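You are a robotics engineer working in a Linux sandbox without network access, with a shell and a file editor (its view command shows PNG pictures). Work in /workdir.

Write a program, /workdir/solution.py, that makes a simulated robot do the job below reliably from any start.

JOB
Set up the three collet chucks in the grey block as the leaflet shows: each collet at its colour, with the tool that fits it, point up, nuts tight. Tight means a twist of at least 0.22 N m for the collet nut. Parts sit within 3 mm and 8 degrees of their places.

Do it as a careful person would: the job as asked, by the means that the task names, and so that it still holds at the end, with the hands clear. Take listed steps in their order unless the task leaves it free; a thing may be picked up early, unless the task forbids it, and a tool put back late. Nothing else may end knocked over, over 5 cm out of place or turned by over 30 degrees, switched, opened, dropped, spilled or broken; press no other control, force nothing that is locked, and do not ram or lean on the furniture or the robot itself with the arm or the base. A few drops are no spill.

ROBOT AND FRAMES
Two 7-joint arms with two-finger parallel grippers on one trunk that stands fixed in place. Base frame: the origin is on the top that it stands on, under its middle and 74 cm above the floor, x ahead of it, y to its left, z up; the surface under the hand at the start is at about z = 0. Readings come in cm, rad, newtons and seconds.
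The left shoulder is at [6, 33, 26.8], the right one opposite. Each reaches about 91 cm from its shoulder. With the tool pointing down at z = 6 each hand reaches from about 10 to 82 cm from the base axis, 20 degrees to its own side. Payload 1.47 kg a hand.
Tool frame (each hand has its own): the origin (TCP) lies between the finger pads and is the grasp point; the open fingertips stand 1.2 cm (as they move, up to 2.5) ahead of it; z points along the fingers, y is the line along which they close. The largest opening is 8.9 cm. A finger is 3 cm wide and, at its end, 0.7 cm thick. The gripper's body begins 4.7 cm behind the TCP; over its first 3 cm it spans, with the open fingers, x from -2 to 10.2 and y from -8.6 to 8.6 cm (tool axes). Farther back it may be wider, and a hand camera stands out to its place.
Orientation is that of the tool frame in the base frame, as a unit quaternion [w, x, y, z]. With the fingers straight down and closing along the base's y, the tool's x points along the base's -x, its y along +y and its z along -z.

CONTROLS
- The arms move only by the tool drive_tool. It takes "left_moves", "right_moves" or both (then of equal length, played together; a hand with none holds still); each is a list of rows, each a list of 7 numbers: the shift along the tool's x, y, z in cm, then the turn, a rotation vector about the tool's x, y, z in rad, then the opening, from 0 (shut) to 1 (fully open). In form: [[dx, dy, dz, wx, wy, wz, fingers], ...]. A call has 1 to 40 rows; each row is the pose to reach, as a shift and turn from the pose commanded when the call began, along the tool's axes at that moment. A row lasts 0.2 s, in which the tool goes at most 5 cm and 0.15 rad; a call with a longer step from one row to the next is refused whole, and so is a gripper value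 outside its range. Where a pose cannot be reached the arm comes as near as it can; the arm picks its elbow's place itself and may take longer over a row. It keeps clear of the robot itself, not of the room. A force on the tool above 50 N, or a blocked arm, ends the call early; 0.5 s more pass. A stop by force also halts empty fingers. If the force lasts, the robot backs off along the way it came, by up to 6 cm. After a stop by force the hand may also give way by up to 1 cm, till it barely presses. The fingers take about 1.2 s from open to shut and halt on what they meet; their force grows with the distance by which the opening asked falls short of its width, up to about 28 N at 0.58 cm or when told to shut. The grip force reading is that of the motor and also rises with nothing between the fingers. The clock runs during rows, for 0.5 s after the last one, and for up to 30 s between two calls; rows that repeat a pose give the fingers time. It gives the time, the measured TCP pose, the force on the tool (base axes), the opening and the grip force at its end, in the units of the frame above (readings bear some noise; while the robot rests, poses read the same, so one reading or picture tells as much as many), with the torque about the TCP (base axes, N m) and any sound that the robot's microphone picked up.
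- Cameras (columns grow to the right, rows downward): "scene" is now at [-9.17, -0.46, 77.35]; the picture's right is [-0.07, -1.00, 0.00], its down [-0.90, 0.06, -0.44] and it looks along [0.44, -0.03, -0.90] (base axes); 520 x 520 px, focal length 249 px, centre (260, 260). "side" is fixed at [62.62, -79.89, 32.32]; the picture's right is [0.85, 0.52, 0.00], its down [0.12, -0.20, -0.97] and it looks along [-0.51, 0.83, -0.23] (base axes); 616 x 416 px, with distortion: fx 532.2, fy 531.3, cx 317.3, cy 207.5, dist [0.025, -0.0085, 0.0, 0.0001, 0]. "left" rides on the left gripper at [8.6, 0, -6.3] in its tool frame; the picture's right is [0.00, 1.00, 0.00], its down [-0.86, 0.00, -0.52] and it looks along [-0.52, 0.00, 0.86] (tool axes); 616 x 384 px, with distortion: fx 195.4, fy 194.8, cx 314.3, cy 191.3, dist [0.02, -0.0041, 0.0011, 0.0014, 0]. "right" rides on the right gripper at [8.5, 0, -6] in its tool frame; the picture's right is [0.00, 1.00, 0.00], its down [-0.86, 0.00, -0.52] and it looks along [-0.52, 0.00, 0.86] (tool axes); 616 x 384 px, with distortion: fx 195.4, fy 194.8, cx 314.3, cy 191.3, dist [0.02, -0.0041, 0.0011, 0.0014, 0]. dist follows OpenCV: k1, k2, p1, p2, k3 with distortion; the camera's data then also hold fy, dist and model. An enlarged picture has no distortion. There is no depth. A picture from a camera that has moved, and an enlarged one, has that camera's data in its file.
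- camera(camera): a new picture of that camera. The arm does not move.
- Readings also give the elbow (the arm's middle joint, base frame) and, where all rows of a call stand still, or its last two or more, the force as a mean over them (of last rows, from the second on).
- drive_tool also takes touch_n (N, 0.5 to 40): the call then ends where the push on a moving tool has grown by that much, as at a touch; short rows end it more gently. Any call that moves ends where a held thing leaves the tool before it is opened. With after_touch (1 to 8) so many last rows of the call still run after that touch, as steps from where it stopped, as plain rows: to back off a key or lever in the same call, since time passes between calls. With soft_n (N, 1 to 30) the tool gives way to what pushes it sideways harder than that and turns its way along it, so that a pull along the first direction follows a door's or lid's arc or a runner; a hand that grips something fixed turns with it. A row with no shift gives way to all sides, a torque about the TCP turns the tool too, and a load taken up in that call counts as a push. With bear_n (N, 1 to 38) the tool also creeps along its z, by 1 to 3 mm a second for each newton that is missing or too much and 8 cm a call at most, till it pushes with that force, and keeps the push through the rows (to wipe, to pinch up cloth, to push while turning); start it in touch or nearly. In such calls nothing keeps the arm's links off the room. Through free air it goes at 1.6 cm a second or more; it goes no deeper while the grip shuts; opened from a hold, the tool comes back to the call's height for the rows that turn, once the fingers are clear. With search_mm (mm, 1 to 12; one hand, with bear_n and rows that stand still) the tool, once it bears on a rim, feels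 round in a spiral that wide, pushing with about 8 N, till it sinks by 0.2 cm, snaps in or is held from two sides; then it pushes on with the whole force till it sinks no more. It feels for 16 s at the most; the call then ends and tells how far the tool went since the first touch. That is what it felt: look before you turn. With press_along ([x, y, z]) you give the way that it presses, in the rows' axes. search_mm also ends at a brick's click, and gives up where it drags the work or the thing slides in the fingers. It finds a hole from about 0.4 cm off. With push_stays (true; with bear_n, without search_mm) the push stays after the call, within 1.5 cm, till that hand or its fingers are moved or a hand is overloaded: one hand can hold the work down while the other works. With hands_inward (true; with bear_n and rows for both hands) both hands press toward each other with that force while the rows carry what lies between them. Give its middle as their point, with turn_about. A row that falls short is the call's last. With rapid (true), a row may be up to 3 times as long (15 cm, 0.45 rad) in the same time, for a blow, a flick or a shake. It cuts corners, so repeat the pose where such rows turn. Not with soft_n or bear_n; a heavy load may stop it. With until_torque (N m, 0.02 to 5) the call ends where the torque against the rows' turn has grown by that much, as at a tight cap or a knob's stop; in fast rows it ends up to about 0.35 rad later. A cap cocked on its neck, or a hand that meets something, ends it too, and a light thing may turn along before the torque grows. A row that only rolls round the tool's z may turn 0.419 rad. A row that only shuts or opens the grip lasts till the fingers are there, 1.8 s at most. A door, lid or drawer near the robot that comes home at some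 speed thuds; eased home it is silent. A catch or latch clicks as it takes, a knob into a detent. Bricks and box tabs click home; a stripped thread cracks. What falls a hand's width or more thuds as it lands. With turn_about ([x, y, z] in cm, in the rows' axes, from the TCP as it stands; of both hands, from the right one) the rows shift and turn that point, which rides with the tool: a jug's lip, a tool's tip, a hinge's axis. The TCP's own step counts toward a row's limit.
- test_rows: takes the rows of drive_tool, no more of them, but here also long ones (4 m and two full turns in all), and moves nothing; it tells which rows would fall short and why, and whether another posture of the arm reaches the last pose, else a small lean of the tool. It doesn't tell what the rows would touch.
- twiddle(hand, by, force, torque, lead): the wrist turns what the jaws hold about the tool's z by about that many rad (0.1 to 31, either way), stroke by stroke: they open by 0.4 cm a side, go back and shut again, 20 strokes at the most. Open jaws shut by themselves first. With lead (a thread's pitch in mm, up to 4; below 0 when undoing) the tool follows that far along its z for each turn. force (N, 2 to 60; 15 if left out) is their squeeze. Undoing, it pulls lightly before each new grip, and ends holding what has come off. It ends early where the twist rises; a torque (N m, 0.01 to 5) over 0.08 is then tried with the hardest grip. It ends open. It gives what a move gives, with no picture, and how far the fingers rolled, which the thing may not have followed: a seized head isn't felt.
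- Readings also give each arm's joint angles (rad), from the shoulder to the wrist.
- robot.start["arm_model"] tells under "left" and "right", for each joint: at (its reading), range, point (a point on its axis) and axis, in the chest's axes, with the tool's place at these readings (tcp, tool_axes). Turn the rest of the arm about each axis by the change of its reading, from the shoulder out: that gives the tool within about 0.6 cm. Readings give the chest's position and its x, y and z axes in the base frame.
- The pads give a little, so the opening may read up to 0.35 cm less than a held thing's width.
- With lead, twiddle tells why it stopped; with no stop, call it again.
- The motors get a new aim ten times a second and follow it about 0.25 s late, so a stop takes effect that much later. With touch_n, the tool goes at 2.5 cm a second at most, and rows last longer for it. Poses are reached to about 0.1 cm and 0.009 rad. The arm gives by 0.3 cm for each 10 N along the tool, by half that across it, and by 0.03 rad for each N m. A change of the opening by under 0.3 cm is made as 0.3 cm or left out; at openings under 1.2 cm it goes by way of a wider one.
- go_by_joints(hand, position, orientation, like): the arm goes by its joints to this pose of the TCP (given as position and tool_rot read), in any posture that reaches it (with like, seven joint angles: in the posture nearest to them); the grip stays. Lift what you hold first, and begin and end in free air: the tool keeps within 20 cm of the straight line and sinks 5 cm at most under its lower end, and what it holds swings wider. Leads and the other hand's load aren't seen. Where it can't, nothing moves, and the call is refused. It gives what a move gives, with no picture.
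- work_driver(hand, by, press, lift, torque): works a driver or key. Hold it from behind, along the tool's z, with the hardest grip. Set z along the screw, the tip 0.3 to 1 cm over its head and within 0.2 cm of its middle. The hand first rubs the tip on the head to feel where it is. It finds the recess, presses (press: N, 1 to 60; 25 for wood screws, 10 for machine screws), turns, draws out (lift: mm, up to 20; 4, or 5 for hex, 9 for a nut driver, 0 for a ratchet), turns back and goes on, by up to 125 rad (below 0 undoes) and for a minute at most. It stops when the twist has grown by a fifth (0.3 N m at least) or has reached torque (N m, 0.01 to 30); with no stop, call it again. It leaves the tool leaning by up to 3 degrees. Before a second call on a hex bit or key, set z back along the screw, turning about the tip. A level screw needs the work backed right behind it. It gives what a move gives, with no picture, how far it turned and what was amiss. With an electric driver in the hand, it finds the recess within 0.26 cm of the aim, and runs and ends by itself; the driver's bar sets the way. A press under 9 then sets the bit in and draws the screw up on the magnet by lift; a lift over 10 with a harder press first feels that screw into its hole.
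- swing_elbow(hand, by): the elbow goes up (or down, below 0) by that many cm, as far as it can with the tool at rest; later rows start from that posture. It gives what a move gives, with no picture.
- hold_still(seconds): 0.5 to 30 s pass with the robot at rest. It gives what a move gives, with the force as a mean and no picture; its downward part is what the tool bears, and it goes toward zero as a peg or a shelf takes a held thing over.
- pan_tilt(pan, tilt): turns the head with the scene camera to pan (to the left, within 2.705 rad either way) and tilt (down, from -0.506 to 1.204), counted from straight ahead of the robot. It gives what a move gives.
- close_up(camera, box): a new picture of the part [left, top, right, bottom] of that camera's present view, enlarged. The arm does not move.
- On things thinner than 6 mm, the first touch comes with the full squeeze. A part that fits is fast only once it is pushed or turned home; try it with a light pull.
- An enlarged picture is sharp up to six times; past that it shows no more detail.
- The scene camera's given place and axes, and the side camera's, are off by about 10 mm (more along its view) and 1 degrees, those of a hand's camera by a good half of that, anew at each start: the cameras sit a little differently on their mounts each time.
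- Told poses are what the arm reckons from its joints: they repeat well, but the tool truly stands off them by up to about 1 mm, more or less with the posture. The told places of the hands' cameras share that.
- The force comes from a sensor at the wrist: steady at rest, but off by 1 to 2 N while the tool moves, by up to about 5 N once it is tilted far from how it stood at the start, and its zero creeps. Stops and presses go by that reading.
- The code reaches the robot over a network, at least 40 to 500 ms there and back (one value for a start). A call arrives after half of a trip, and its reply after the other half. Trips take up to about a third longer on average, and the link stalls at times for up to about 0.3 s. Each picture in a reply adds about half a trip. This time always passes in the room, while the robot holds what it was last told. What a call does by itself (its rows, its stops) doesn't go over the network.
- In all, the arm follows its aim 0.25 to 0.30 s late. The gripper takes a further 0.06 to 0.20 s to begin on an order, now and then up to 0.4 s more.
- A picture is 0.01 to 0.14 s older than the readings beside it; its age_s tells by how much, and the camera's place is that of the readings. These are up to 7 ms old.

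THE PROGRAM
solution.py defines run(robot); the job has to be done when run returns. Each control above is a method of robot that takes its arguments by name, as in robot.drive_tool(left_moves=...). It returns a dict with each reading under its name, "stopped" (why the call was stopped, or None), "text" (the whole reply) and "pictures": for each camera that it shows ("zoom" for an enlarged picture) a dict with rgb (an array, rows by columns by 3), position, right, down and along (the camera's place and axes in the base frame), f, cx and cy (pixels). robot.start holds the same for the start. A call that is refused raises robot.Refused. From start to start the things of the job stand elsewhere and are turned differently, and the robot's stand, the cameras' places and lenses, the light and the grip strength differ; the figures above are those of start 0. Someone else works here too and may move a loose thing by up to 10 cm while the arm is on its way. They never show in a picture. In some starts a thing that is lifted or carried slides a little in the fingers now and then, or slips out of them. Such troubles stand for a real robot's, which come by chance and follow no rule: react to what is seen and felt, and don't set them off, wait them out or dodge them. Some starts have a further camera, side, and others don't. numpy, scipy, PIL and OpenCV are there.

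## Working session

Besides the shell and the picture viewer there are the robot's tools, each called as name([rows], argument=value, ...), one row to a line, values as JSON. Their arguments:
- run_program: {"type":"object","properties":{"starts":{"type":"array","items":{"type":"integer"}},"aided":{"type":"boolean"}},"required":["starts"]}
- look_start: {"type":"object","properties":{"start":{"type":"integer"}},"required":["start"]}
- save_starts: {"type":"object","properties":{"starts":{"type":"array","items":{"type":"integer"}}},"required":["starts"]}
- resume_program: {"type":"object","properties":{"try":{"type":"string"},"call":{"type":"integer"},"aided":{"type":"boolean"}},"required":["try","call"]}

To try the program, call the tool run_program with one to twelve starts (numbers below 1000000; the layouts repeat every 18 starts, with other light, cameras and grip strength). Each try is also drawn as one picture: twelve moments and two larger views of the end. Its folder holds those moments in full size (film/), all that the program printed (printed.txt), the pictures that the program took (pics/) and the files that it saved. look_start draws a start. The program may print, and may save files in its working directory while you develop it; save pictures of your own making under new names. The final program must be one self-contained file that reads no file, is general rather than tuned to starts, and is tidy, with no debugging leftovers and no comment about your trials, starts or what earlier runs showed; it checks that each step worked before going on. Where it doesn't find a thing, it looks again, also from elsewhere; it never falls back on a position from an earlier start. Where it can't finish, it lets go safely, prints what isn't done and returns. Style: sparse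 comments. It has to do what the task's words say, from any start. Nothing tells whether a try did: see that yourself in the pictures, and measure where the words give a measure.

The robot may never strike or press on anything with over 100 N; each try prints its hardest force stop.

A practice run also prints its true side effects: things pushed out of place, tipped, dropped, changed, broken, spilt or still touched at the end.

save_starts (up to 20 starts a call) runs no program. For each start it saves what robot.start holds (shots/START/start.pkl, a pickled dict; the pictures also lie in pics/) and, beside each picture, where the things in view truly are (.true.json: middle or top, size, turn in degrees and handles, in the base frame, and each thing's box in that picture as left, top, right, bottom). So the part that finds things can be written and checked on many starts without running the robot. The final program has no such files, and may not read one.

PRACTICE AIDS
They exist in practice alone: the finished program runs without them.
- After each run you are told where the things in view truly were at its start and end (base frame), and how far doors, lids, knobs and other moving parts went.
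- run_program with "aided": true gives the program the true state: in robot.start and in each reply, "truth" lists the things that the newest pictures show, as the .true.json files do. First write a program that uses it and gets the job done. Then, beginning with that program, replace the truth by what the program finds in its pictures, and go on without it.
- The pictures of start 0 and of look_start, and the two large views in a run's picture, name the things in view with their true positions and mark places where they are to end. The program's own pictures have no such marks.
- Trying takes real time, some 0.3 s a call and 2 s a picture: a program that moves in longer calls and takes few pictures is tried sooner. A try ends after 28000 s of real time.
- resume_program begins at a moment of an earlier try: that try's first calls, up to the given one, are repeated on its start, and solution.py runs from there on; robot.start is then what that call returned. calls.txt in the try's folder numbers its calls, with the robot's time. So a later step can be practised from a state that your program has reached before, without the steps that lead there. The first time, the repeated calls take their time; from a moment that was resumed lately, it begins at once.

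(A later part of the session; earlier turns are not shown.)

```bash
cd /workdir; cat src/h_job.py | sed -n 1,360p
```

```text
# ---------------------------------------------------------------- planning looks and grips

AIRSPACE = 10.0  # hands travel above this, since loose things may have been moved
PLAY = 1.6  # how much wider than a part the fingers open
GRID = np.stack(np.meshgrid(np.arange(-8, 73, 4), np.arange(-96, 97, 4), [0], indexing="ij"), -1)[:, :, 0].astype(float)
NUT_TIGHT = 9.57  # height of a tight nut's foot
TWIST, THREAD_PITCH = 0.35, 1.5  # N m, mm

# seat and entry: heights of the part's foot when it is home and when it begins to go in; drop: how far it may fall home
Part = namedtuple("Part", "shape seat entry drop")
# the fingers end at low along the part, which is that wide between the levels in span
Hold = namedtuple("Hold", "cost low span width pitches")


class Socket:
    """One place in the grey block, with the parts that go there in their order."""

    def __init__(self, k):
        self.name, self.y = ("red", "blue", "yellow")[k], SOCKETS[k]
        self.parts = [Part(CHUCK, 0.62, BLOCK_TOP, 1.5), Part(COLLETS[k], 7.85, 10.22, 1.2),
                      Part(TOOLS[k], 6.6, 11.25, 3.0), Part(NUT, 10.06, 15.4, 1.0)]
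        self.filled, self.tight, self.stack, self.vain_searches = 0, False, None, 0

    part = property(lambda self: self.parts[self.filled])

    def shape(self):
        """What shows of the parts that are in."""
        tool, nut = self.parts[2:]
        shown = [(part.shape, part.seat, part.entry) for part in self.parts[:self.filled]]
        if self.filled == 4:
            foot = NUT_TIGHT if self.tight else nut.seat
            shown = [shown[0], (NUT, foot, 0), (tool.shape, tool.seat, foot + NUT.length)]
        return Shape("stack", DARK, [(material, corners + foot * Z, normal) for shape, foot, level in shown
                                     for material, corners, normal in shape.above(level - foot)])


def look_routes(hand, point, distance, radius, solids, slant):
    """Poses from which the hand's camera sees the point, best at that slant (degrees) from the vertical."""
    routes = []
    angles = (15, 15), (30, 30), (0, 12), (0, 30), (30, 12), (45, 25), (45, 10), (-15, 30), (-30, 25)
    for yaw, (pitch, off), stretch in itertools.product(range(0, 360, 30), angles, (1, 1.25, 1.6)):
        R = facing(rad(yaw), rad(pitch))
        eye = point - stretch * distance * R @ (-np.sin(rad(off)), 0, np.cos(rad(off)))
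        cost = abs(abs(off - pitch) - slant) / 15 + abs(pitch) / 90 + 3 * (stretch - 1)
        routes.append(Route(cost, [pose(eye - R @ hand.camera.mount[:3, 3], R)], tag=eye))
    spots = point + 0.6 * radius * np.array([0 * X, 0 * X, X, Y, -X, -Y]) + Z
    sights = np.array([np.linspace(route.tag, spots, 14, axis=1)[:, :-2] for route in routes])
    hidden = clearance(sights, 0.8, solids + hand.arm(1) + hand.other.body() + POLE) < 0
    return [route.dearer(4 * share) for route, share in zip(routes, hidden.mean(1))]


def lean(T):
    """The angle between the fingers and straight down."""
    return angle_between(T[:3, 2], -Z)


def pitch_of(axis):
    """The pitch of a hand that holds a part upright whose axis, in the tool frame, is this."""
    return np.arctan2(axis[0], -axis[2])


def descent(cost, G, width, load=EMPTY, rise=0.0, tag=None, way=Z, play=PLAY):
    """The route that comes down from the airspace to G, straight or along a slanting way."""
    rise = max(rise, AIRSPACE + 1.4 - lowest_point(G, width, load))
    return Route(cost, [shifted(G, way / way[2] * rise), G], width + play, tag)


def holds(shape, lying, cramped=False):
    usual, square = (0, 15, 30, 40, 50, 60), (75, 90)
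    if shape is CHUCK and lying:
        return [Hold(0, 4.6, (4.8, 6.7), 4.5, (30, 40, 50, 60, 80)), Hold(1, 1.6, (3.6, 4.8), 3.1, (70, 80, 90)),
                Hold(1, 7.2, (6.7, 9.4), 3.05, (30, 45, 60) * cramped)]
    if shape is CHUCK:
        return [Hold(0, 6.9, (6.7, 9.4), 3.05, usual)]
    if shape is NUT:
        return [Hold(0, 0.2 if lying else 0.5, (0, 1.8), 3.7, usual + square * lying)]
    if shape in TOOLS and lying:
        return [Hold(abs(low - 3.8) / 2, low, (0, 8.4), 2 * shape.radius, square + (30, 45, 60) * cramped)
                for low in (3.8, 2.2, 5.4, 7)[:4 if cramped else 2]]
    if shape in TOOLS:
        return [Hold(0, 5.5, (0, 8.4), 2 * shape.radius, usual)]
    return [Hold(0, 1.4 if lying else 2.2, (0.7, 3.4), 1.95, usual + square * lying),
            Hold(2, None, (0.7, 3.4), 1.95, (30, 40, 50, 60) * (cramped and not lying))]


def grip_pose(R, foot, axis, hold, floor=0.0):
    """The tool pose, turned as R, that holds a part so. With no low, the pads' upper corners pinch its top."""
    pitch = pitch_of(R.T @ axis)
    side, sin, cos = 1 if pitch >= 0 else -1, abs(np.sin(pitch)), np.cos(pitch)
    low, inset = hold.low, np.interp(np.degrees(abs(pitch)), (0, 15, 55, 90), (1.5, 1.05, 0, -1))
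    if low is None:
        low, inset = hold.span[1] - 0.6 - 3 * sin, 3 * cos - 0.45
    tip = tip_reach(hold.width)
    G = pose(foot + axis * low - R @ (side * (inset * cos - 1.5), 0, tip + inset * sin), R)
    corners = [(x, y, tip) for x in (-1.5, 1.5) for y in (-hold.width / 2 - PLAY, hold.width / 2 + PLAY)]
    return shifted(G, Z * max(0, floor + 0.15 - apply(G, corners)[:, 2].min()))


def grip_routes(thing, cramped):
    """Routes down to the grips on a thing, with the holds as tags. For a cramped place there are awkward ones too."""
    shape, floor = thing.shape, apply(thing.T, thing.shape.corners)[:, 2].min()
    lying, inverted = bool(abs(thing.axis[2]) < 0.7), thing.axis[2] < -0.7
    ends = [(thing.T[:3, 3], thing.axis), (apply(thing.T, Z * shape.length), -thing.axis)]
    ends = ends if lying and cramped and shape is not CHUCK else [ends[int(inverted)]]
    rolls = (0, 12, -12, 24, -24)[:5 if shape is CHUCK or cramped and shape not in TOOLS else 1]
    yaws = [half + roll for half in (0, 180) for roll in rolls] if lying else range(0, 360, 15)
    asides = (0, 0.7, -0.7)[:3 if cramped and thing.upright else 1]
    routes = []
    for (foot, axis), hold in itertools.product(ends, holds(shape, lying, cramped)):
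        frame = rot(Z * bearing(axis)) @ rot(Y * angle_between(Z, axis)) if lying else np.eye(3)
        levels = np.linspace(*hold.span, 60)
        for yaw, pitch, aside in itertools.product(yaws, {*hold.pitches, *-np.array(hold.pitches)}, asides):
            if aside and (abs(pitch) > 30 or hold.low is None):
                continue
            G = grip_pose(frame @ facing(rad(yaw), rad(pitch)), foot + aside * heading(rad(yaw)), axis, hold, floor)
            x, _, z = apply(inverse(G), foot + levels[:, None] * axis).T - np.array([[0], [0], [tip_reach(hold.width)]])
            contact = np.ptp(hold.span) * ((np.abs(x) < 1.5 - abs(aside) / 2) & (z < 0) & (z > -3.5)).mean()
            if lean(G) < rad(62) and contact > 0.4 and not (inverted and abs(pitch) < 30):
                leans = np.abs([np.degrees(lean(G)), 90 - abs(pitch) if inverted else pitch])
                cost = hold.cost + leans.sum() / 90 + (leans ** 2).sum() / 5000
                cost += 2 * max(0, 1.2 - contact) + 3 * abs(G[2, 1]) + abs(aside)
                for slant in (0, 0.7)[:1 + int(cramped and lean(G) > 0.4 and floor < 0.2)]:
                    way = Z + slant * unit(-G[:3, 2] * (1, 1, 0))
                    way -= (way @ G[:3, 1]) * G[:3, 1]
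                    last_steps = np.array([shifted(G, way * k) for k in range(4)])
                    if hand_gap(last_steps, thing.solids(0), hold.width + 0.5).min() > 0:
                        load = shape.balls(inverse(G) @ thing.T)
                        routes += [descent(cost + slant + 2 * (PLAY - play), G, hold.width, load, 0, hold, way, play)
                                   for play in (PLAY, 0.7)[:1 + cramped]]
    return routes


def drag_routes(thing, solids, awkwardness):
    """Routes that set the shut fingertips on a part and draw it to a handier place, a lying one lengthwise."""
    balls, corners = thing.shape.balls(thing.T), apply(thing.T, thing.shape.corners)
    crest = corners[corners[:, 2] > corners[:, 2].max() - 0.08]
    crest = (crest.min(0) + crest.max(0)) / 2
    lying, pulls = abs(thing.axis[2]) < 0.7, []
    for angle, length in itertools.product(rad(range(0, 360, 30)), (4, 8, 12)):
        pull = length * heading(bearing(thing.axis) + angle)
        gaps = clearance(balls[:, :3] + np.linspace(0, pull, 9)[:, None], balls[:, 3], solids, 8).clip(max=8)
        if gaps.min() > min(gaps[0], 0.3) - 0.2:
            cost = length / 8 + (8 - gaps[-1]) / 2 + 3 * lying * abs(np.sin(angle))
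            pulls.append((cost + awkwardness(thing.middle + pull) - awkwardness(thing.middle), pull))
    pulls, routes = sorted(pulls, key=lambda pull: pull[0])[:8], []
    for (cost, pull), yaw, pitch in itertools.product(pulls, range(0, 360, 30), (0, 25, 45, 60, -30)):
        R = facing(rad(yaw), rad(pitch))
        G = pose(crest - R @ (-1.5 * np.sign(pitch), 0, tip_reach(0)), R)
        routes.append(Route(cost + abs(pitch) / 45, descent(0, G, 0).poses + [shifted(G, pull)], 0))
    return routes


def likeliest_grip(believed, seen, length, eye, pivot):
    """Weighs a part's pose as seen from the eye against no slip, a slide, a tilt about the pivot, or both."""
    ends, across, centre = np.outer((0, length), Z), pivot[:3, 1], pivot[:3, 3]
    axis = believed[:3, 2]
    aside = np.cross(across, axis)
    model, observed = [], []
    for before, after in zip(apply(believed, ends), apply(seen, ends)):
        ray = unit(before - eye)
        for sense in (np.cross(across, ray) / 0.08, ray / 0.35):
            model.append(np.array([aside, axis, np.cross(across, before - centre)]) @ sense)
            observed.append((after - before) @ sense)
    model, options = np.array(model), []
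    for odds, spread in ((0.8, (0.06, 0.08, 0.006)), (0.08, (0.06, 0.6, 0.006)), (0.08, (0.06, 0.08, 0.15)),
                         (0.04, (0.4, 0.6, 0.25))):
        prior = np.diag(spread) ** 2
        scatter = model @ prior @ model.T + np.eye(4)
        weighted = np.linalg.solve(scatter, observed)
        surprise = (weighted @ observed + np.linalg.slogdet(scatter)[1]) / 2
        options.append((np.log(odds) - surprise, prior @ model.T @ weighted))
    p = max(options, key=lambda option: option[0])[1]
    spin = rotvec(seen[:3, :3] @ believed[:3, :3].T) @ axis
    T = turned(turned(believed, 0.5 * spin * axis, believed[:3, 3]), across * p[2], centre)
    return shifted(T, p[0] * aside + p[1] * axis)


# ---------------------------------------------------------------- the job

class Job:
    def __init__(self, robot):
        readings = dict(robot.start)
        left, right = self.hands = [Hand(robot, name, readings) for name in ("left", "right")]
        left.other, right.other = right, left
        self.world, self.sockets = World(), [Socket(k) for k in range(3)]
        self.hand, self.parked, self.way_up = right, [], Z
        self.stands = POLE + left.chain.column + right.chain.column
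        self.eyes, self.slants = deque(maxlen=8), itertools.cycle((0, 20, 0, 35, 20))
        self.taken_from, self.tried_grips = None, []
        self.bare = np.zeros(GRID.shape[:2], np.float32)

    def do(self):
        self.search(lambda: not any(self.world.missing(shape) for shape in self.world.due), None, 10)
        if not self.world.every(BLOCK):
            raise Trouble("the grey block was not found")
        for stage in range(4):
            for socket in self.sockets * 3:
                if socket.filled == stage:
                    self.fill(socket)
                if socket.filled == 4 and not socket.tight:
                    self.tighten(socket)
            for socket in self.sockets:
                if socket.filled == stage:
                    raise Trouble(f"the {socket.part.shape.name} could not be set in at {socket.name}")

    def undone(self):
        return ([f"{part.shape.name} at {s.name}" for s in self.sockets for part in s.parts[s.filled:]]
                + [f"tightening at {s.name}" for s in self.sockets if not s.tight])

    # -- getting about

    def obstacles(self, *left_out):
        wall = [Solid(pose(self.world.centre + (66, 0, 50)), (20, 150, 60))]
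        unseen = [Solid(pose((68, 0, 13)), (22, 90, 14))] if self.world.missing(LEAFLET) else []
        return self.world.solids(self.hand.held, *left_out) + wall + unseen

    def airspace(self, *left_out):
        return self.obstacles(*left_out) + [Solid(pose((35, 0, 0)), (45, 90, AIRSPACE))]

    def hands_for(self, *points):
        """The hands that reach the first point, the best for all the points first."""
        def radii(hand):
            return norm((np.array(points) - hand.chain.base)[:, :2], axis=1)

        def cost(hand):
            return np.abs(radii(hand) - np.clip(radii(hand), 20, 52)).sum() + 4 * (hand is not self.hand)

        return sorted([hand for hand in self.hands if radii(hand)[0] < 76], key=cost)

    def awkwardness(self, spots, hand):
        """The cost of leaving a part at these spots for that hand: too near, too far, or at the bench's edge."""
        radius = norm((spots - hand.chain.base)[..., :2], axis=-1)
        return (np.maximum(0, 28 - radius) / 5 + np.maximum(0, radius - 50) / 8
                + np.maximum(0, 22 - self.world.inset(spots)) / 4)

    def park(self, hand):
        side = np.sign(hand.chain.base[1])
        routes = [Route(0.05 * (x - 8), [pose((x, side * 68, 32), facing(rad(yaw)))])
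                  for x in (8, 20) for yaw in (0, 180, 90, -90)]
        if hand not in self.parked and hand.go(routes, self.airspace()):
            self.parked.append(hand)

    def use(self, hand):
        self.park(hand.other)
        self.hand, self.parked = hand, [h for h in self.parked if h is not hand]

    def rise(self, by=0.0):
        """Takes the hand up the way it came down, into the airspace and clear of what reaches into that."""
        hand, way, self.way_up = self.hand, self.way_up, Z
        heights = max(by, AIRSPACE + 1.4 - lowest_point(hand.aim, hand.width, hand.load)) + np.arange(8)
        ends = np.array([shifted(hand.aim, way * height) for height in heights])
        by = heights[np.argmax(hand_gap(ends, self.world.solids(hand.held), hand.width, hand.load) > 0.5)]
        if by > 0.2:
            hand.drive(paced(hand.aim, [shifted(hand.aim, way * by)], step=1.4))

    # -- looking

    def look(self, point, distance, radius, slant=0, hands=None):
        for hand in hands or self.hands_for(point):
            self.use(hand)
            routes = [route.dearer(1.5 * sum(norm(route.tag - eye) < 11 for eye in self.eyes))
                      for route in look_routes(hand, point, distance, radius, self.world.solids(), slant)]
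            if hand.go(routes, self.airspace()):
                if not hand.camera.calibrated:
                    hand.camera.calibrate(point)
                if hand.opening < 1:
                    hand.set_gap(OPENING)
                view = hand.camera.take(around(point, radius))
                self.eyes.append(view.T[:3, 3])
                return view
        return None

    def employ(self, hand, point):
        """Takes up work near that point with a hand whose camera has been calibrated."""
        self.use(hand)
        for _ in range(3):
            if not hand.camera.calibrated:
                self.look(point * (1, 1, 0), 38, 17, hands=[hand])

    def search(self, done, near, looks):
        """Looks over the bench until done() holds: widely or, with a point given, most closely round that."""
        world, wide = self.world, near is None
        reach = np.min([norm(GRID - hand.chain.base, axis=-1) for hand in self.hands], 0)
        unseen = 1.0 * (reach < 76) * (clearance(GRID[:, :, None] + Z, 0, self.stands) > 0)
        for k in range(looks):
            if done():
                break
            away = norm((GRID - (world.centre if wide else near))[..., :2], axis=-1) / (48 if wide else 20)
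            odds = unseen * (world.inset(GRID) > 0) / (1 + away ** 2) ** 2
            point = GRID.reshape(-1, 3)[cv2.GaussianBlur(odds, (0, 0), 3, borderType=cv2.BORDER_CONSTANT).argmax()]
            view = self.look(point, 42 if wide else 36, 22 if wide else 17, next(self.slants) if k > 2 else 0)
            unseen *= np.where(norm(GRID - point, axis=-1) < 14, 0.5, 1)
            if view:
                world.observe(view)
                clear = np.where(world.backdrop(view) == TABLE, view.likeness[TABLE], ~view.blocked)
                clear = cv2.blur(clear.astype(np.float32), (25, 25))
                uv = view.project(GRID + 2 * Z)
                aside = norm((GRID - view.T[:3, 3])[..., :2], axis=-1)
                plain = view.inside(uv, 20) & (lookup(clear, uv) > 0.8) & (aside < 36)
                unseen *= np.where(plain, np.where(aside < 6, 0.3, 0.06), 1)
                self.bare[plain] = 1
        return done()

    def seat_pose(self, socket, z):
        base = socket.stack.T if socket.stack else self.world.every(BLOCK)[0].T @ pose((0, socket.y, 0))
        return shifted(base, Z * z)

    def locate(self, socket, view):
        """Fits what the socket's next part goes into, and trusts the picture across its rays only."""
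        target, frame = socket.stack or self.world.every(BLOCK)[0], self.seat_pose(socket, 0)
        masks = self.world.masks(view, target)
        T, support = fit_pose(view, target.shape, [target.T], frame, (0.3, 0.3, 0, 0, 0, 0.02, 0), 0.45, masks)
        if support > 0.45:
            mouth = frame[:3, 3] + Z * apply(target.T, target.shape.corners)[:, 2].max()
            shift, ray = apply(T @ inverse(target.T), mouth) - mouth, unit(mouth - view.T[:3, 3])
            target.T, target.error = shifted(T, -(ray @ shift) * ray * (1, 1, 0)), 0.1

    # -- taking up and setting down

    def candidates(self, socket):
        """The parts that could go into the socket next, the one to take first at the front."""
        seat = self.seat_pose(socket, 0)[:3, 3]
        things = [t for t in self.world.every(socket.part.shape) if t.holder is socket or t.holder not in self.sockets]
        return sorted(things, key=lambda t: (t.holder is not socket, t.upright, norm(t.middle - seat)))

    def approach(self, socket):
        """Brings a hand over a part that the socket needs next. Gives the part and the route down to it."""
        world, shape, seat = self.world, socket.part.shape, self.seat_pose(socket, 0)[:3, 3]
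        if not self.search(lambda: self.candidates(socket), world.last_seen.get(shape, seat), 18):
            world.doubted, socket.vain_searches = [], socket.vain_searches + 1
            world.expect_in_rack(shape, True)
            raise Trouble(f"the {shape.name} was not found")
        things = self.candidates(socket)
        hopeful = [t for t in things if sum(norm((G[:3, 3] - t.middle)[:2]) < 5 for G in self.tried_grips) < 4]
        for cramped, direct, thing in itertools.product((False, True), (True, False), hopeful):
            near = self.obstacles(thing)
            routes = [route.dearer(2 * sum(norm(route.poses[1] - G) < 1 for G in self.tried_grips))
                      for route in grip_routes(thing, cramped) if hand_gap(route.poses[1], near, route.width) > 0]

            def onward(plan):
                grip = inverse(plan.route.poses[1]) @ thing.T
                stance = Stance(plan.route.poses[0], plan.q, plan.route.tag.width, shape.balls(grip))
                ends = (self.seat_routes(socket, grip, stance.width) if direct else
                        self.rest_routes(socket, thing, grip, stance.width))
                plans = Planner(self.hand, stance, self.airspace(thing), near).plans(ends, batch=6, effort=7)
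                return next((plan.cost for plan in plans), np.inf)

            for hand in self.hands_for(thing.middle, seat) if routes else []:
                self.employ(hand, thing.middle)
                route = hand.go(routes, self.airspace(), near, onward)
                if route:
                    hand.set_gap(route.width)
                    return thing, route
        self.tried_grips = []
        for thing in things:
            if thing.error > 0.2:
                self.look_closely(thing)
            elif thing in world.things and thing.holder is not socket and not self.drag(thing):
```

```bash
cd /workdir; cat src/h_job.py | sed -n 360,700p
```

```text
            elif thing in world.things and thing.holder is not socket and not self.drag(thing):
                world.forget(thing)
        raise Trouble(f"the {shape.name} could not be gripped where it was")

    def look_closely(self, thing):
        view = self.look(thing.middle, 21, 11)
        if view:
            self.world.observe(view)
        thing.error = 0.2

    def drag(self, thing):
        """Draws a low part out of a cramped place with the fingertips. Tells whether it did."""
        near = self.obstacles(thing)
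        low = np.ptp(apply(thing.T, thing.shape.corners)[:, 2]) < 6
        for hand in self.hands_for(thing.middle) if low else []:
            self.employ(hand, thing.middle)
            routes = drag_routes(thing, near + self.stands, lambda spot: self.awkwardness(spot, hand))
            route = hand.go(routes, self.airspace(), near)
            if route:
                _, start, end = route.poses
                pull = (end - start)[:3, 3]
                hand.set_gap(0)
                hand.feel(shifted(start, 1.5 * Z), shifted(start, -0.5 * Z), step=0.35, touch=3)
                touched = abs(hand.aim[2, 3] - start[2, 3]) < 0.4
                if touched:
                    hand.drive(between(hand.aim, shifted(hand.aim, pull), 0.35, 1), bear_n=5, press_along=hand.downward)
                    thing.T, thing.error = shifted(thing.T, pull), 2
                self.rise()
                self.look_closely(thing)
                return touched
        return False

    def pick(self, socket):
        """Takes up the socket's next part."""
        thing, route = self.approach(socket)
        hand, world, shape, hold = self.hand, self.world, thing.shape, route.tag
        G, planned = route.poses[1], thing.T
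        if thing.holder is not socket:
            world.observe(hand.camera.take(around(thing.middle, 10)))
            thing = min(self.candidates(socket), key=lambda t: norm(t.middle - thing.middle), default=None)
            G = self.regripped(G, planned, thing)
        self.tried_grips.append(G)
        way = (route.poses[0] - route.poses[1])[:3, 3]
        self.way_up = way = way / way[2]
        above = way * max(0, apply(thing.T, shape.corners)[:, 2].max() + 2 - lowest_point(G, route.width))
        if not hand.feel(shifted(G, way * (hand.aim[2, 3] - G[2, 3])), shifted(G, above)):
            raise Trouble(f"something is in the way to the {shape.name}")
        if thing.holder is not socket:
            planned = thing.T
            view = hand.camera.take(around(thing.middle, shape.span + 1))
            fitted = thing.holder or thing
            if world.refine(fitted, view, 0.35) < 0.5 and world.refine(fitted, view, 0.7) < 0.45:
                world.forget(fitted)
                raise Trouble(f"the {shape.name} is not where it was")
            if shape is CHUCK and not thing.upright:
                thing.T = spun_to_slots(view, thing.T)
            G = self.regripped(G, planned, thing)
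        flat = shape in TOOLS and not thing.upright
        hand.feel(shifted(G, above), shifted(G, -0.35 * flat * Z), step=0.35, touch=3)
        if hand.aim[2, 3] > G[2, 3] + 0.3:
            raise Trouble(f"the fingers met something at the {shape.name}")

        hand.set_gap(0)
        world.expect_in_rack(shape, False)
        if not -0.45 < hand.width - hold.width < 0.3:
            hand.set_gap(route.width + 1)
            world.forget(thing)
            raise Trouble(f"the fingers did not close on the {shape.name}")
        grip = inverse(hand.T) @ thing.T
        centre = apply(grip, Z * np.mean(hold.span))
        squared = turned(grip, swing(grip[:3, 2], unit(grip[:3, 2] * (1, 0, 1))), centre)
        hand.hold(thing, shifted(squared, -Y * centre[1]))
        self.taken_from = hand.aim
        self.rise()

    def regripped(self, G, planned, thing):
        """The grip G, planned for the thing at another pose, moved along with it."""
        if thing:
            middle = apply(planned, thing.shape.middle)
            turn = swing(planned[:3, 2], thing.axis)
            G = shifted(turned(G, Z * turn[2], middle), thing.middle - middle)
            room = hand_gap(G, self.obstacles(thing), self.hand.width)
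            if norm(thing.middle - middle) < 1.5 and norm(turn) < 0.25 and room > -0.1:
                return G
        raise Trouble("a part has been moved")

    def measure_grip(self, view):
        """Finds how the held part sits between the fingers."""
        hand, shape, believed = self.hand, self.hand.held.shape, self.hand.held.T
        halves = [(m, np.maximum(corners, (0, -99, -99)), n) for m, corners, n in fingers_shape(hand.width).pieces]
        near_half = Shape("fingers", DARK, halves, [None])
        hidden = cv2.dilate(near_half.paint(view.linkage().astype(np.uint8), view, hand.T, 1), np.ones((7, 7))) > 0
        masks = self.world.backdrop(view, hand.held), hidden
        ends = apply(inverse(hand.T) @ believed, np.linspace(0, shape.length, 30)[:, None] * Z)
        pivot = hand.T @ pose(ends[norm(ends - Z * (tip_reach(hand.width) - 1.2), axis=1).argmin()])
        tilts = 0, *np.outer((0.1, 0.2, 0.33, 0.5, 0.7), (1, -1)).ravel()
        slips = itertools.product((0, 0.45, 0.9, 1.35, -0.45), tilts)
        starts = [turned(shifted(believed, -Z * slide), pivot[:3, 1] * tilt, pivot[:3, 3])
                  for slide, tilt in sorted(slips, key=lambda slip: abs(slip[0] - 0.2) + 5 * abs(slip[1]))]
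        spread = 0.2, 0.05, 0.3, 0.01, 0.05, 0.01, 0.05 * (shape is CHUCK)
        T, support = fit_pose(view, shape, starts[:1], pivot, spread, 0.3, masks, even=True)
        if support < 0.8:
            slipped = fit_pose(view, shape, starts[1:], pivot, spread, 0.3, masks, enough=0.8, even=True)
            T, support = slipped if slipped[1] > support + 0.08 else (T, support)
        tilt = angle_between(T[:3, 2], believed[:3, 2])
        if support > 0.55 + 0.3 * tilt:
            if tilt < 0.3:
                T = likeliest_grip(believed, T, shape.length, view.T[:3, 3], pivot)
            hand.hold(hand.held, inverse(hand.T) @ (hollow_end_down(view, T, hidden) if shape is NUT else T))

    def let_go(self):
        thing = self.hand.disown()
        self.hand.set_gap(self.hand.width + PLAY)
        return thing

    def rest_routes(self, socket, thing, grip, width):
        """Routes that stand or lay a held thing on a free spot from which it can be taken to the socket."""
        shape, spots, seat = thing.shape, GRID.reshape(-1, 3), self.seat_pose(socket, 0)[:3, 3]
        solids = self.obstacles(thing) + self.stands
        cost = (np.maximum(0, 7 + shape.span - clearance(spots[:, None] + Z, 0, solids, 13)) / 2
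                + norm(spots - seat, axis=1) / 30 + 9 * (1 - cv2.blur(self.bare, (3, 3)).ravel())
                + sum(self.awkwardness(spots, hand) for hand in (self.hand, self.hands_for(seat)[0])))
        tilts = ([(0, 80), (0, -80), (0, 0)] if shape is CHUCK else
                 [(0, 90), (0, -90), (3, 60), (3, -60)] if shape in TOOLS else [(0, 0), (3, 90), (3, -90)])
        routes = []
        for k, (extra, tilt), yaw in itertools.product(np.argsort(cost)[:5], tilts, range(0, 360, 45)):
            T = shape.settled(pose(turn=facing(rad(yaw), pitch_of(grip[:3, 2]) + rad(tilt))) @ grip)
            T = shifted(T, spots[k] - apply(T, shape.middle) * (1, 1, 0))
            G = T @ inverse(grip)
            if lean(G) < rad(63):
                wrists = spots[k] + np.outer((8, 16), unit(T[:3, 2] + Z)) + 3 * Z
                extra += max(0, 5 - clearance(wrists, 5, solids))
                G = shifted(G, Z * max(0, 0.3 - lowest_point(G, width)))
                routes.append(descent(cost[k] - cost.min() + extra + lean(G), G, width, shape.balls(grip)))
        return routes

    def free_hand(self, socket):
        """Gets the hand empty and into the airspace. What it holds is set down, or else put back."""
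        hand = self.hand
        self.rise()
        if hand.held:
            self.measure_grip(hand.camera.take(apply(hand.held.T, hand.held.shape.corners)))
            routes = self.rest_routes(socket, hand.held, hand.grip, hand.width)
            routes.append(descent(9, self.taken_from, hand.width, hand.load))
            route = hand.go(routes, self.airspace(), self.obstacles())
            below = shifted(route.poses[1], -Z) if route else shifted(hand.aim, -Z * hand.aim[2, 3])
            hand.feel(below, step=0.35, touch=3)
            thing = self.let_go()
            thing.T, thing.error = thing.shape.settled(thing.T, self.world.berth(thing.shape, thing.T)[0]), 0.7
            self.rise()

    # -- putting in

    def seat_routes(self, socket, grip, width):
        """Routes that take a part so gripped to its seat, tagged with its spin; a chuck's slots go over the keys."""
        shape, seat, entry, drop = socket.part
        over_seat = self.seat_pose(socket, seat + drop)
        return [descent(2.5 * (shape is CHUCK and spin % 180 > 0), over_seat @ pose(turn=turn) @ inverse(grip),
                        width, shape.balls(grip), entry + 3.5 - seat - drop, turn)
                for spin in range(0, 360, 15) for turn in [rot(Z * rad(spin))]]

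    def insert(self, socket):
        """Lowers the held part into its place and lets go of it. Tells whether it was felt to be home."""
        hand, part = self.hand, socket.part
        for _ in range(4):
            route = hand.go(self.seat_routes(socket, hand.grip, hand.width), self.airspace(), self.obstacles())
            if not route:
                raise Trouble(f"the {part.shape.name} has to be taken anew for the {socket.name} place")
            mouth = self.seat_pose(socket, part.entry)[:3, 3]
            view = hand.camera.take(np.vstack([apply(hand.held.T, part.shape.corners + 0.5 * Z), around(mouth, 1.5),
                                               around(mouth * (1, 1, 0) + 7 * Z, 3.5)]))
            self.measure_grip(view)
            self.locate(socket, view)
            G = self.seat_pose(socket, part.seat) @ pose(turn=route.tag) @ inverse(hand.grip)
            off = inverse(route.poses[1]) @ shifted(G, Z * part.drop)
            if norm(off[:3, 3]) < 1.2 and norm(rotvec(off[:3, :3])) < 0.1:
                keyed = part.shape is CHUCK and abs(route.tag[0, 1]) < 0.1 and hand.width < 4
                short = self.lower(socket, G, keyed)
                if short < part.drop + 0.3:
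                    self.let_go().holder = socket
                    self.rise(min(8, part.shape.length + 1.5) if part.shape is not NUT else 8)
                    return abs(short) < 0.25
                self.rise(part.entry + 3 - hand.held.T[2, 3])
        raise Trouble(f"the {part.shape.name} does not go in at {socket.name}")

    def lower(self, socket, G, keyed):
        """Feels the held part down to its seat at G. Gives how far above that it stays; infinite if it slid aside."""
        hand, part = self.hand, socket.part

        def short():
            return hand.held.T[2, 3] - part.seat

        def over(T, rise=0.0):
            return shifted(T, Z * (hand.aim[2, 3] - T[2, 3] + rise))

        hand.feel(over(G), shifted(G, -Z * 0.6), step=0.3)
        if short() > part.drop + 0.3 and short() < part.entry - part.seat + 0.6:
            hand.drive([hand.aim] * 3, bear_n=6, search_mm=4, press_along=hand.downward)
            if norm((hand.aim - G)[:2, 3]) > 0.65:
                return np.inf
        for angle in (3, -3, 6, -6) if keyed else ():
            if 0.68 < short() < 1.1:
                again = turned(G, Z * rad(angle), self.seat_pose(socket, 0)[:3, 3])
                hand.drive(paced(hand.aim, [over(hand.aim, 0.8), over(again, 0.8)], 0.6, 0.05))
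                hand.feel(shifted(again, -Z * 0.6), step=0.25)
        return short()

    def sight(self, socket, part, view, felt_home):
        """Where a picture shows the part standing in the socket, and how well it bears that out."""
        shape, seat = part.shape, self.seat_pose(socket, part.seat)
        top = shape.cut({CHUCK: 4.75, NUT: 0}.get(shape, shape.length - 1.2))
        rises = [0] if felt_home else (0, 0.83) if shape is CHUCK else np.arange(0, part.entry - part.seat, 0.5)
        thing = next((t for t in self.world.every(shape) if t.holder is socket), None) or Thing(shape, seat)
        spread = 0.04, 0.04, 0.03 if felt_home else 0.3, 0, 0, 0, 0.1 * (shape is CHUCK)
        masks = self.world.masks(view, thing)
        T, support = fit_pose(view, top, [shifted(seat, Z * z) for z in rises], seat, spread, 0.25, masks, 0.8)
        if T[2, 3] > part.seat + 0.25 and shape in (CHUCK, NUT):
            T = spun_to_slots(view, T) if shape is CHUCK else hollow_end_down(view, T, masks[1])
        return T, support

    def examine(self, socket, part, felt_home=False):
        """Looks at a part in the socket, from elsewhere too unless it is plainly home. Gives its pose, or None."""
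        top = self.seat_pose(socket, part.seat + part.shape.length)[:3, 3]
        best, points = (None, 0.5), np.vstack([around(top - z * Z, 3.2) for z in (0, 3)])
        for k in range(4):
            view = self.look(top - Z, 21, 6, 50) if k else self.hand.camera.take(points)
            if view:
                T, support = self.sight(socket, part, view, felt_home and k < 2)
                if support > 0.6 and T[2, 3] < part.seat + 0.25:
                    return T
                best = max(best, (T, support), key=lambda seen: seen[1])
                if k and best[1] > 0.6 and (part.shape is CHUCK or k > 1):
                    break
        return best[0]

    def confirm(self, socket, felt_home):
        """Checks that the socket's next part is home, and counts it as done."""
        part, world = socket.part, self.world
        T = self.examine(socket, part, felt_home)
        world.things = [t for t in world.things if not (t.shape is part.shape and t.holder is socket)]
        if T is None:
            world.last_seen[part.shape] = self.seat_pose(socket, 0)[:3, 3]
            raise Trouble(f"the {part.shape.name} is not in its place")
        if T[2, 3] > part.seat + 0.25:
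            world.things.append(Thing(part.shape, T, holder=socket))
            raise Trouble(f"the {part.shape.name} stands too high")
        world.due[part.shape] -= 1
        socket.filled, socket.vain_searches, self.tried_grips = socket.filled + 1, 0, []
        if socket.stack:
            socket.stack.shape = socket.shape()
        else:
            socket.stack = Thing(socket.shape(), self.seat_pose(socket, 0), holder=socket)
            world.things.append(socket.stack)

    def fill(self, socket):
        """Tries to get the socket's next part seated."""
        fell_there, self.world.doubted = False, []
        for _ in range(7):
            if socket.vain_searches > 3:
                break
            try:
                self.free_hand(socket)
                if fell_there:
                    fell_there = False
                    return self.confirm(socket, False)
                self.pick(socket)
                return self.confirm(socket, self.insert(socket))
            except Trouble as trouble:
                print(f"{socket.name}: {trouble}")
                if isinstance(trouble, Lost):
                    fell_there = norm((trouble.thing.middle - self.seat_pose(socket, 0)[:3, 3])[:2]) < 3
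                    self.give_up_on(trouble.thing)

    def give_up_on(self, thing):
        """Takes note of a part that has slipped out, and gets the hand clear of it."""
        world = self.world
        world.forget(thing)
        world.fallen.add(thing.shape)
        world.expect_in_rack(thing.shape, any(norm((rack.middle - thing.middle)[:2]) < 6 for rack in world.every(RACK)))
        self.hand.set_gap(OPENING / 2)
        self.rise(5)
        self.hand.rest(2)

    def twist(self, socket, by):
        """Grips the socket's nut and turns it on or, below 0, back. Tells whether it has come tight."""
        nut, hold = socket.parts[3], holds(NUT, False)[0]
        seat = self.seat_pose(socket, nut.seat)[:3, 3]
        routes = [descent(0, grip_pose(facing(rad(yaw)), seat, Z, hold), hold.width, rise=7.5)
                  for yaw in range(0, 360, 15)]
        for hand in self.hands_for(seat):
            self.employ(hand, seat)
            route = hand.go(routes, self.airspace(), self.obstacles(socket.stack))
            if route:
                break
        else:
            raise Trouble(f"the nut at {socket.name} is out of reach")
        hand.set_gap(route.width)
        self.locate(socket, hand.camera.take(np.vstack([around(seat + z * Z, 3) for z in (-3.5, 3)])))
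        off, why = self.seat_pose(socket, nut.seat)[:3, 3] - seat, None
        if hand.feel(*[shifted(T, off) for T in route.poses]):
            for _ in range(3 if by > 0 else 1):
                why = why or hand.call("twiddle", hand=hand.name, by=by, force=25, torque=TWIST,
                                       lead=THREAD_PITCH * np.sign(by))["stopped"]
                hand.aim = hand.T
            hand.set_gap(route.width)
        self.rise(7.5)
        return "torque asked for" in (why or "")

    def tighten(self, socket):
        """Tries to run the nut down and twist it tight. One that binds too high is backed off."""
        for _ in range(2):
            try:
                self.rise()
                if self.twist(socket, 25):
                    T = self.examine(socket, socket.parts[3]._replace(seat=NUT_TIGHT))
                    socket.tight = T is not None and T[2, 3] < NUT_TIGHT + 0.3
                    if socket.tight:
                        socket.stack.shape = socket.shape()
                        return
                    self.twist(socket, -10)
            except Trouble as trouble:
                print(f"{socket.name}: {trouble}")

    def withdraw(self):
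        """Sets down what is still held, and takes both hands clear."""
        socket = next((socket for socket in self.sockets if not socket.tight), self.sockets[0])
        for step, argument in [(self.free_hand, socket)] * 2 + [(self.park, self.hand), (self.park, self.hand.other)]:
            try:
                step(argument)
            except (Trouble, self.hand.robot.Refused) as trouble:
                print(f"While withdrawing: {trouble}.")


def run(robot):
    job = Job(robot)
    try:
        job.do()
    except (Trouble, robot.Refused) as trouble:
        print(f"Stopped: {trouble}.")
    job.withdraw()
    print("Not done: " + ", ".join(job.undone()) + "." if job.undone() else "All three chucks are set up.")
```

```bash
cd /workdir; cat src/g_world.py; cat lg.py
```

```text
# ---------------------------------------------------------------- keeping track of the things

class Thing:
    """A shape at pose T, known to about error cm. It rests on the table unless it has a holder."""

    def __init__(self, shape, T, error=0.1, holder=None, merit=0.0):
        self.shape, self.T, self.error, self.holder = shape, T, error, holder
        self.merit, self.support = merit, 0.0

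    middle = property(lambda self: apply(self.T, self.shape.middle))
    axis = property(lambda self: self.T[:3, 2])
    upright = property(lambda self: self.T[2, 2] > 0.9)

    def solids(self, doubt=1.0):
        return [Solid(self.T @ T, half, min(self.error, doubt)) for T, half in self.shape.bulk]


def stances(shape, view, spot, floor):
    """Groups of poses in which a shape can rest at that height with its key material at that pixel, and their odds."""
    def placed(turn):
        T = shape.settled(pose(turn=turn), floor) if shape.round else pose(turn=turn)
        anchor = apply(T, shape.anchor)
        return shifted(T, view.at_height(spot, anchor[2]) - anchor)

    if not shape.round:
        yaws = range(0, 180, 6) if shape.key == WOOD else range(-40, 41, 5)
        return [(1, [placed(rot(Z * rad(yaw))) for yaw in yaws])]
    lean = rot(Y * rad(80 if shape is CHUCK else 90))
    groups = [(0.95 if shape is CHUCK else 0.8, [placed(rot(Z * rad(half + yaw)) @ lean) for yaw in range(0, 180, 15)])
              for half in (0, 180)]
    spins = range(0, 180, 15) if shape is CHUCK else [0]
    groups.append((0.8 if shape in TOOLS else 1, [placed(rot(Z * rad(spin))) for spin in spins]))
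    return groups + ([(0.8, [placed(rot(X * np.pi))])] if shape is NUT or shape in COLLETS else [])


class World:
    def __init__(self):
        self.things, self.in_rack, self.fallen = [], list(TOOLS), set()
        self.confirmed, self.earlier, self.doubted, self.last_seen = [], [], [], {}
        self.due = {shape: shape.count for shape in [BLOCK, LEAFLET, CARRIER, RACK, CHUCK, NUT] + COLLETS + TOOLS}

    def every(self, shape):
        return [thing for thing in self.things if thing.shape is shape]

    def missing(self, shape):
        return len(self.every(shape)) < self.due[shape]

    def expect_in_rack(self, shape, there):
        self.in_rack = [tool for tool in TOOLS if (there if tool is shape else tool in self.in_rack)]

    def forget(self, thing):
        self.things = [t for t in self.things if thing not in (t, t.holder)]
        self.doubted.append(thing)
        self.last_seen[thing.shape] = thing.middle

    def solids(self, *left_out):
        return [solid for thing in self.things if thing not in left_out for solid in thing.solids()]

    @property
    def centre(self):
        """The middle of the work: the grey block, once it has been found."""
        return next((block.T[:3, 3] for block in self.every(BLOCK)), np.array([28.0, -8, 0]))

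    def inset(self, points):
        """How far inside the bench's edge the points lie."""
        return ((40.5, 68) - np.abs(points - self.centre - 6 * X)[..., :2]).min(-1)

    def backdrop(self, view, *left_out):
        """The material that each pixel should show without those things."""
        image = np.where(self.inset(view.ground) > 0, TABLE, UNKNOWN).astype(np.uint8)
        things = [thing for thing in self.things if thing not in left_out]
        for thing in sorted(things, key=lambda t: (t.shape.round, -norm(t.middle - view.T[:3, 3]))):
            if thing.shape in (BLOCK, LEAFLET):
                rim = thing.shape.paint(np.zeros_like(image), view, thing.T, 1)
                image[cv2.dilate(rim, np.ones((7, 7))) > 0] = UNKNOWN if thing.shape is LEAFLET else SLATE
            if thing.shape is not LEAFLET:
                thing.shape.paint(image, view, thing.T)
        image[view.blocked] = UNKNOWN
        return image

    def masks(self, view, thing):
        """What lies behind the thing in this picture, and what hides it."""
        eye = view.T[:3, 3]
        sight = np.linspace(eye, thing.middle, 20)
        in_the_way = [solid for solid in view.robot if solid.distance(sight).min() < thing.shape.span + 1]
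        hidden = view.covered(in_the_way).astype(np.uint8)
        for other in self.things:
            if other is not thing and other.shape.round and norm(other.middle - eye) < norm(thing.middle - eye):
                other.shape.paint(hidden, view, other.T, 1)
        return self.backdrop(view, thing), cv2.dilate(hidden, np.ones((5, 5))) > 0

    def screened(self, thing, eye):
        """The share of a part that the blocks hide from the eye."""
        points = apply(thing.T, thing.shape.corners[::5])
        points = points[points[:, 2] > sum(self.berth(thing.shape, thing.T))]
        rays = np.linspace(points, points + 15 * unit(eye - points), 16, axis=1)[:, 1:]
        screens = [solid for t in self.things if t.shape in TOPS for solid in t.solids(0)]
        return (clearance(rays, 0, screens) < 0).mean() if thing.shape.round and len(points) else 0.0

    def berth(self, shape, T):
        """The height that a thing there rests on, and how much of its length is sunk in a hole."""
        for stand in self.things if shape.round else []:
            x, y, _ = apply(inverse(stand.T) @ T, shape.middle)
            half_x, half_y, top = TOPS.get(stand.shape, (0, 0, 0))
            if abs(x) < half_x and abs(y) < half_y:
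                if T[2, 2] > 0.9 and stand.shape is CARRIER and shape is CHUCK:
                    return 0.6, 4.8
                if T[2, 2] > 0.9 and stand.shape is RACK and shape in TOOLS and np.hypot(x, wrap(y, RACK_PITCH)) < 0.5:
                    return 0.5, 2.5
                return top * (shape in self.fallen), 0.0
        return 0.0, 0.0

    def floors(self, shape, view, spot):
        """The heights that a thing seen at that pixel may rest on; one that has fallen may lie on top of another."""
        stands = [(t, TOPS[t.shape][2]) for t in self.things if shape in self.fallen and t.shape in TOPS]
        return [0.0] + [top for t, top in stands
                        if clearance(view.at_height(spot, top + shape.span)[None], 0, t.solids(), 9) < 2 * shape.span]

    def refine(self, thing, view, reach):
        """Fits a resting thing's pose to the picture's edges. Gives the share of its outline that they bear out."""
        shape, start, middle = thing.shape, thing.T, thing.middle
        lying = abs(start[2, 2]) < 0.9
        floor, sunk = self.berth(shape, start)
        across = unit(np.cross(Z, thing.axis))

        def moved(p):
            T = turned(turned(start, thing.axis * p[4], middle), Z * p[2] + across * p[3], middle)
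            T = shifted(T, (p[0], p[1], 0))
            return shape.settled(T, floor) if shape.round else T

        spread = (1, 1, 0.2 * (lying or shape is CHUCK or not shape.round), *[0.15 * (lying and shape is CHUCK)] * 2)
        shown = LYING_CHUCK if lying and shape is CHUCK else shape.cut(sunk)
        masks = self.masks(view, thing)
        p, support = fit(view, shown, moved, spread, reach, masks)
        thing.T = moved(p)
        if lying and shape in TOOLS:
            thing.T = point_forward(view, shape, thing.T)
        if shape is NUT and support > 0.4:
            thing.T = hollow_end_down(view, thing.T, masks[1])
        for other in self.things:
            if other.holder is thing:
                other.T = thing.T @ inverse(start) @ other.T
        return support

    def register(self, view):
        """Makes a picture and the grey block agree; the less certain one gives way more."""
        for block in self.every(BLOCK):
            known, error = block.T, view.error_at(block.middle)
            if view.inside(view.project(block.middle)) and self.refine(block, view, 0.3 + error + block.error) > 0.5:
                weight = block.error ** 2 / (block.error ** 2 + error ** 2)
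                turn, eye = swing(known[:3, 0], block.T[:3, 0]), view.T[:3, 3]
                known = turned(shifted(known, weight * (block.T - known)[:3, 3]), weight * turn, block.middle)
                block.error = min(block.error, max(0.8 * error, np.sqrt(weight) * error))
                view.T = turned(view.T, swing(unit(block.middle - eye), unit(apply(known, BLOCK.middle) - eye)), eye)
            block.T = known

    def observe(self, view):
        """Brings what is known up to date with a picture. Things seen better than before are found afresh."""
        self.register(view)
        self.confirmed, self.earlier = [], []
        for thing in [t for t in self.things if not t.holder and t.shape is not BLOCK]:
            if not view.inside(view.project(thing.middle), -view.scale(thing.middle) * thing.shape.span / 2):
                continue
            error = view.error_at(thing.middle)
            match = Evidence(view, self.backdrop(view, thing)).match(thing.shape, [thing.T], 0.3 + error + thing.error)
            if match.seen > (0.45 if thing.shape is LEAFLET else 0.85) and self.screened(thing, view.T[:3, 3]) < 0.5:
                moved = norm(match.T - thing.T) > 0.5 + error + thing.error
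                if match.share < 0.15 and match.bare > 0.5 or match.share < -0.05:
                    self.things.remove(thing)
                    self.last_seen[thing.shape] = thing.middle
                elif match.share < 0.3 or error < 0.8 * thing.error or moved:
                    self.things.remove(thing)
                    self.earlier.append(thing)
                else:
                    self.confirmed.append(thing)
        for shapes in ALIKE:
            self.discover(view, shapes)
            for thing in [t for t in self.earlier if t.shape in shapes]:
                if self.missing(thing.shape) and all(norm(t.middle - thing.middle) > thing.shape.radius
                                                     for t in self.things if t.shape in shapes):
                    self.things.append(thing)
            if RACK in shapes:
                self.stock_rack(view)

    def stock_rack(self, view):
        """Puts the tools that have not been taken yet in the drill block's holes."""
        rack = next((thing for thing in self.confirmed if thing.shape is RACK), None)
        if not rack or not self.in_rack:
            return
        holes = [rack.T @ pose((0, k * RACK_PITCH, 0.5)) for k in (-1, 0, 1)]
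        earlier = [thing for thing in self.things if thing.shape in self.in_rack]
        self.things = [thing for thing in self.things if thing not in earlier]
        evidence = Evidence(view, self.backdrop(view))
        shares = {shape: np.array([evidence.match(shape, [T], 0.2).share for T in holes])
                  for shape in self.in_rack + [BORE]}
        for tool in earlier:
            shares[tool.shape] += [0.6 * tool.merit * (norm((tool.T - T)[:3, 3]) < 2) for T in holes]
        order = max(itertools.permutations(range(3)),
                    key=lambda holes: sum(shares[shape][k] for shape, k in zip(self.in_rack + [BORE] * 2, holes)))
        for shape, k in zip(self.in_rack, order):
            if shape in self.fallen and shares[BORE][k] > max(0.3, shares[shape][k]):
                self.expect_in_rack(shape, False)
            else:
                self.things.append(Thing(shape, holes[k], rack.error, rack, shares[shape][k]))

    def discover(self, view, shapes):
        """Adds the things of these shapes (with one key material) that the picture shows and that were not expected."""
        missing = [s for s in shapes if self.missing(s) and s not in self.in_rack]
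        shapes = [s for s in shapes if s in missing or self.due[s] and s not in TOOLS + [BLOCK, LEAFLET]]
        if not shapes:
            return
        evidence = Evidence(view, self.backdrop(view))
        for spot in evidence.spots(shapes[0], 4 + 3 * len(shapes), 0.07 if missing else 0.3):
            thing = self.explain(view, evidence, shapes, spot)
            if thing and sum(t.shape is thing.shape and norm(t.middle - thing.middle) < 2.5 for t in self.doubted) < 2:
                if not self.missing(thing.shape):
                    stale = [t for t in self.every(thing.shape) if t not in self.confirmed and not t.holder]
                    if not stale or thing.support < 0.7:
                        continue
                    self.things.remove(min(stale, key=lambda t: norm(t.middle - thing.middle)))
                self.things.append(thing)
                self.confirmed.append(thing)
                evidence = Evidence(view, self.backdrop(view))

    def has_room(self, thing):
        """Tells whether a thing can be there, given those that are sure; chucks and tools may stand in their stands."""
        def nested(a, b):
            return a.upright and b.shape is (CARRIER if a.shape is CHUCK else RACK if a.shape in self.in_rack else None)

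        sure = [t for t in self.things if t in self.confirmed or t.holder or t.shape in (BLOCK, LEAFLET)]
        solids = [solid for t in sure if not (nested(t, thing) or nested(thing, t)) for solid in t.solids(0)]
        return clearance(thing.middle + np.outer((-0.3, 0, 0.3), thing.axis * thing.shape.length), 0, solids) > 0

    def explain(self, view, evidence, shapes, spot):
        """The thing that best accounts for what the picture shows at that spot, if any does."""
        matches = []
        for shape in shapes:
            again = [(1.05, [t.T]) for t in self.earlier if t.shape is shape
                     and norm(view.project(apply(t.T, shape.anchor)) - spot) < 0.5 * shape.span * view.scale(t.middle)]
            anew = [group for floor in self.floors(shape, view, spot) for group in stances(shape, view, spot, floor)]
            for odds, poses in again + anew:
                match = evidence.match(shape, poses, 0.3 * shape.span + 0.4 * np.ptp(shape.keyed, axis=0).max())
                if match.share > 0.1:
                    T = shape.settled(match.T, self.berth(shape, match.T)[0]) if shape.round else match.T
                    match = evidence.match(shape, [T], 0.15 * shape.span)
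                    if match.share > 0.25 and match.seen > (0.25 if shape is LEAFLET else 0.75):
                        matches.append((odds, match))
        best, top = None, max([odds * match.gain for odds, match in matches], default=0)
        for odds, match in matches:
            if odds * match.gain < 0.65 * top:
                continue
            shape = match.shape
            thing = Thing(shape, match.T, view.error_at(apply(match.T, shape.middle)) + 0.5 * (1 - match.seen))
            thing.support = self.refine(thing, view, 0.12 * shape.span)
            thing.merit = odds * match.gain * thing.support
            least = 0.45 if shape.round else 0.35 if shape is LEAFLET else 0.57
            plain = thing.support > least and thing.support + min(match.share, 0.8) - match.clutter > 0.8
            possible = self.has_room(thing) and self.screened(thing, view.T[:3, 3]) < 0.6
            if plain and possible and (best is None or thing.merit > best.merit):
                best = thing
        return best
# offline access to dev logs:  python3 lg.py RUN "[pictures]" cols scale
import glob,sys,time,pickle,io,re
_src=''.join(open(f).read() for f in sorted(glob.glob('/workdir/src/*.py')))
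exec(compile(_src,'/workdir/solution.py','exec'))
from logmont import sheet
np.set_printoptions(precision=2,suppress=True,linewidth=170)
SHAPES={s.name:s for s in [BLOCK,LEAFLET,CARRIER,RACK,CHUCK,NUT]+COLLETS+TOOLS}
BY={'collet chuck':CHUCK,'collet nut':NUT,'chuck carrier block':CARRIER,'drill block':RACK,'collet chuck leaflet':LEAFLET,**{s.name:s for s in COLLETS+TOOLS}}
def rundir(run): return sorted(glob.glob(f'/workdir/runs/{run}*' if '_' not in run else f'/workdir/runs/{run.replace("_","_start")}'))[0]
def entries(run):
    out=[]
    with open(rundir(run)+'/log.pkl','rb') as h:
        while True:
            try: out.append(pickle.load(h))
            except EOFError: return out
def pictures(run):
    P={}
    for e in entries(run):
        if 'png' in e: P[e['n']]=e; e['drawn']=[]
        elif 'drawn' in e: P[e['drawn']]['drawn']+=e['things']
    return P
class Cam:
    def __init__(s,e): s.tint=e['tint']; s.mount=inverse(e['tool'])@e['T']; s.calibrated=True
def mkview(e):
    v=View(dict(rgb=cv2.imdecode(e['png'],1),f=e['f'],cx=e['centre'][0]+.5,cy=e['centre'][1]+.5),Cam(e),e['tool'],e['width'],[Solid(*s) for s in e['robot']]); v.e=e; v.n=e['n']
    return v
def draw(view,things,z=1,gamma=1,blocked=False):
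    im=cv2.resize((255*(view.rgb/255)**gamma).astype('u1'),None,fx=z,fy=z,interpolation=cv2.INTER_CUBIC)
    if blocked and z==1: im[view.blocked]=im[view.blocked]*(1,.8,.8)
    for s,T in things:
        s=SHAPES[s] if isinstance(s,str) else Shape(*s,bulk=[None]) if isinstance(s,tuple) else s; seen=inverse(view.T)@T
        if apply(seen,s.middle)[2]<3: continue
        pts,n,a,b=Edges.sample(view,s,seen,None)
        for u in view.pixels(apply(seen,pts[a!=b]))[::2]:
            if abs(u).max()<5000: cv2.circle(im,tuple(np.round(((u+.5)*z-.5)*16).astype(int).tolist()),8,(0,255,0),-1,cv2.LINE_AA,4)
    return im
class Stub:
    def __init__(s,n): s.name=n
def unstate(data,H=None):
    H=H or {n:Stub(n) for n in('left','right')}
    class U(pickle.Unpickler):
        def persistent_load(s,p): return H[p[1]] if p[0]=='hand' else SHAPES[p[1]] if p[0]=='shape' else (lambda *a:Part(*a[:len(Part._fields)])) if p[1]=='Part' else globals()[p[1]]
        def find_class(s,m,n): return globals()[n] if n in globals() and m in('solution','__main__','program') else super().find_class(m,n)
    return U(io.BytesIO(data)).load()
def show(items,cols=3,z=1,gamma=1,blocked=False):
    ims=[];tags=[];cache={}
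    for run,n in items:
        P=cache.setdefault(run,None) or pictures(run); cache[run]=P
        if n in P: e=P[n]; ims.append(draw(mkview(e),e['drawn'],z,gamma,blocked)); tags.append(f"{run} p{n} {e['tag']}")
    sheet(ims,'/workdir/v/a.png',cols,1,tags)
if __name__=='__main__':
    a=sys.argv[1:]; items=[]
    while a and ':' in a[0]: r,ns=a.pop(0).split(':'); items+=[(r,n) for n in np.ravel(eval(ns)).tolist()]
    show(items,**eval('dict('+','.join(a)+')'))
```

```bash
cd /workdir; python3 lg.py 031_102:58,68 031_110:26 040_245:35 040_250:51 043_404:118 cols=3 gamma=0.7
```

```text
(no output)
```

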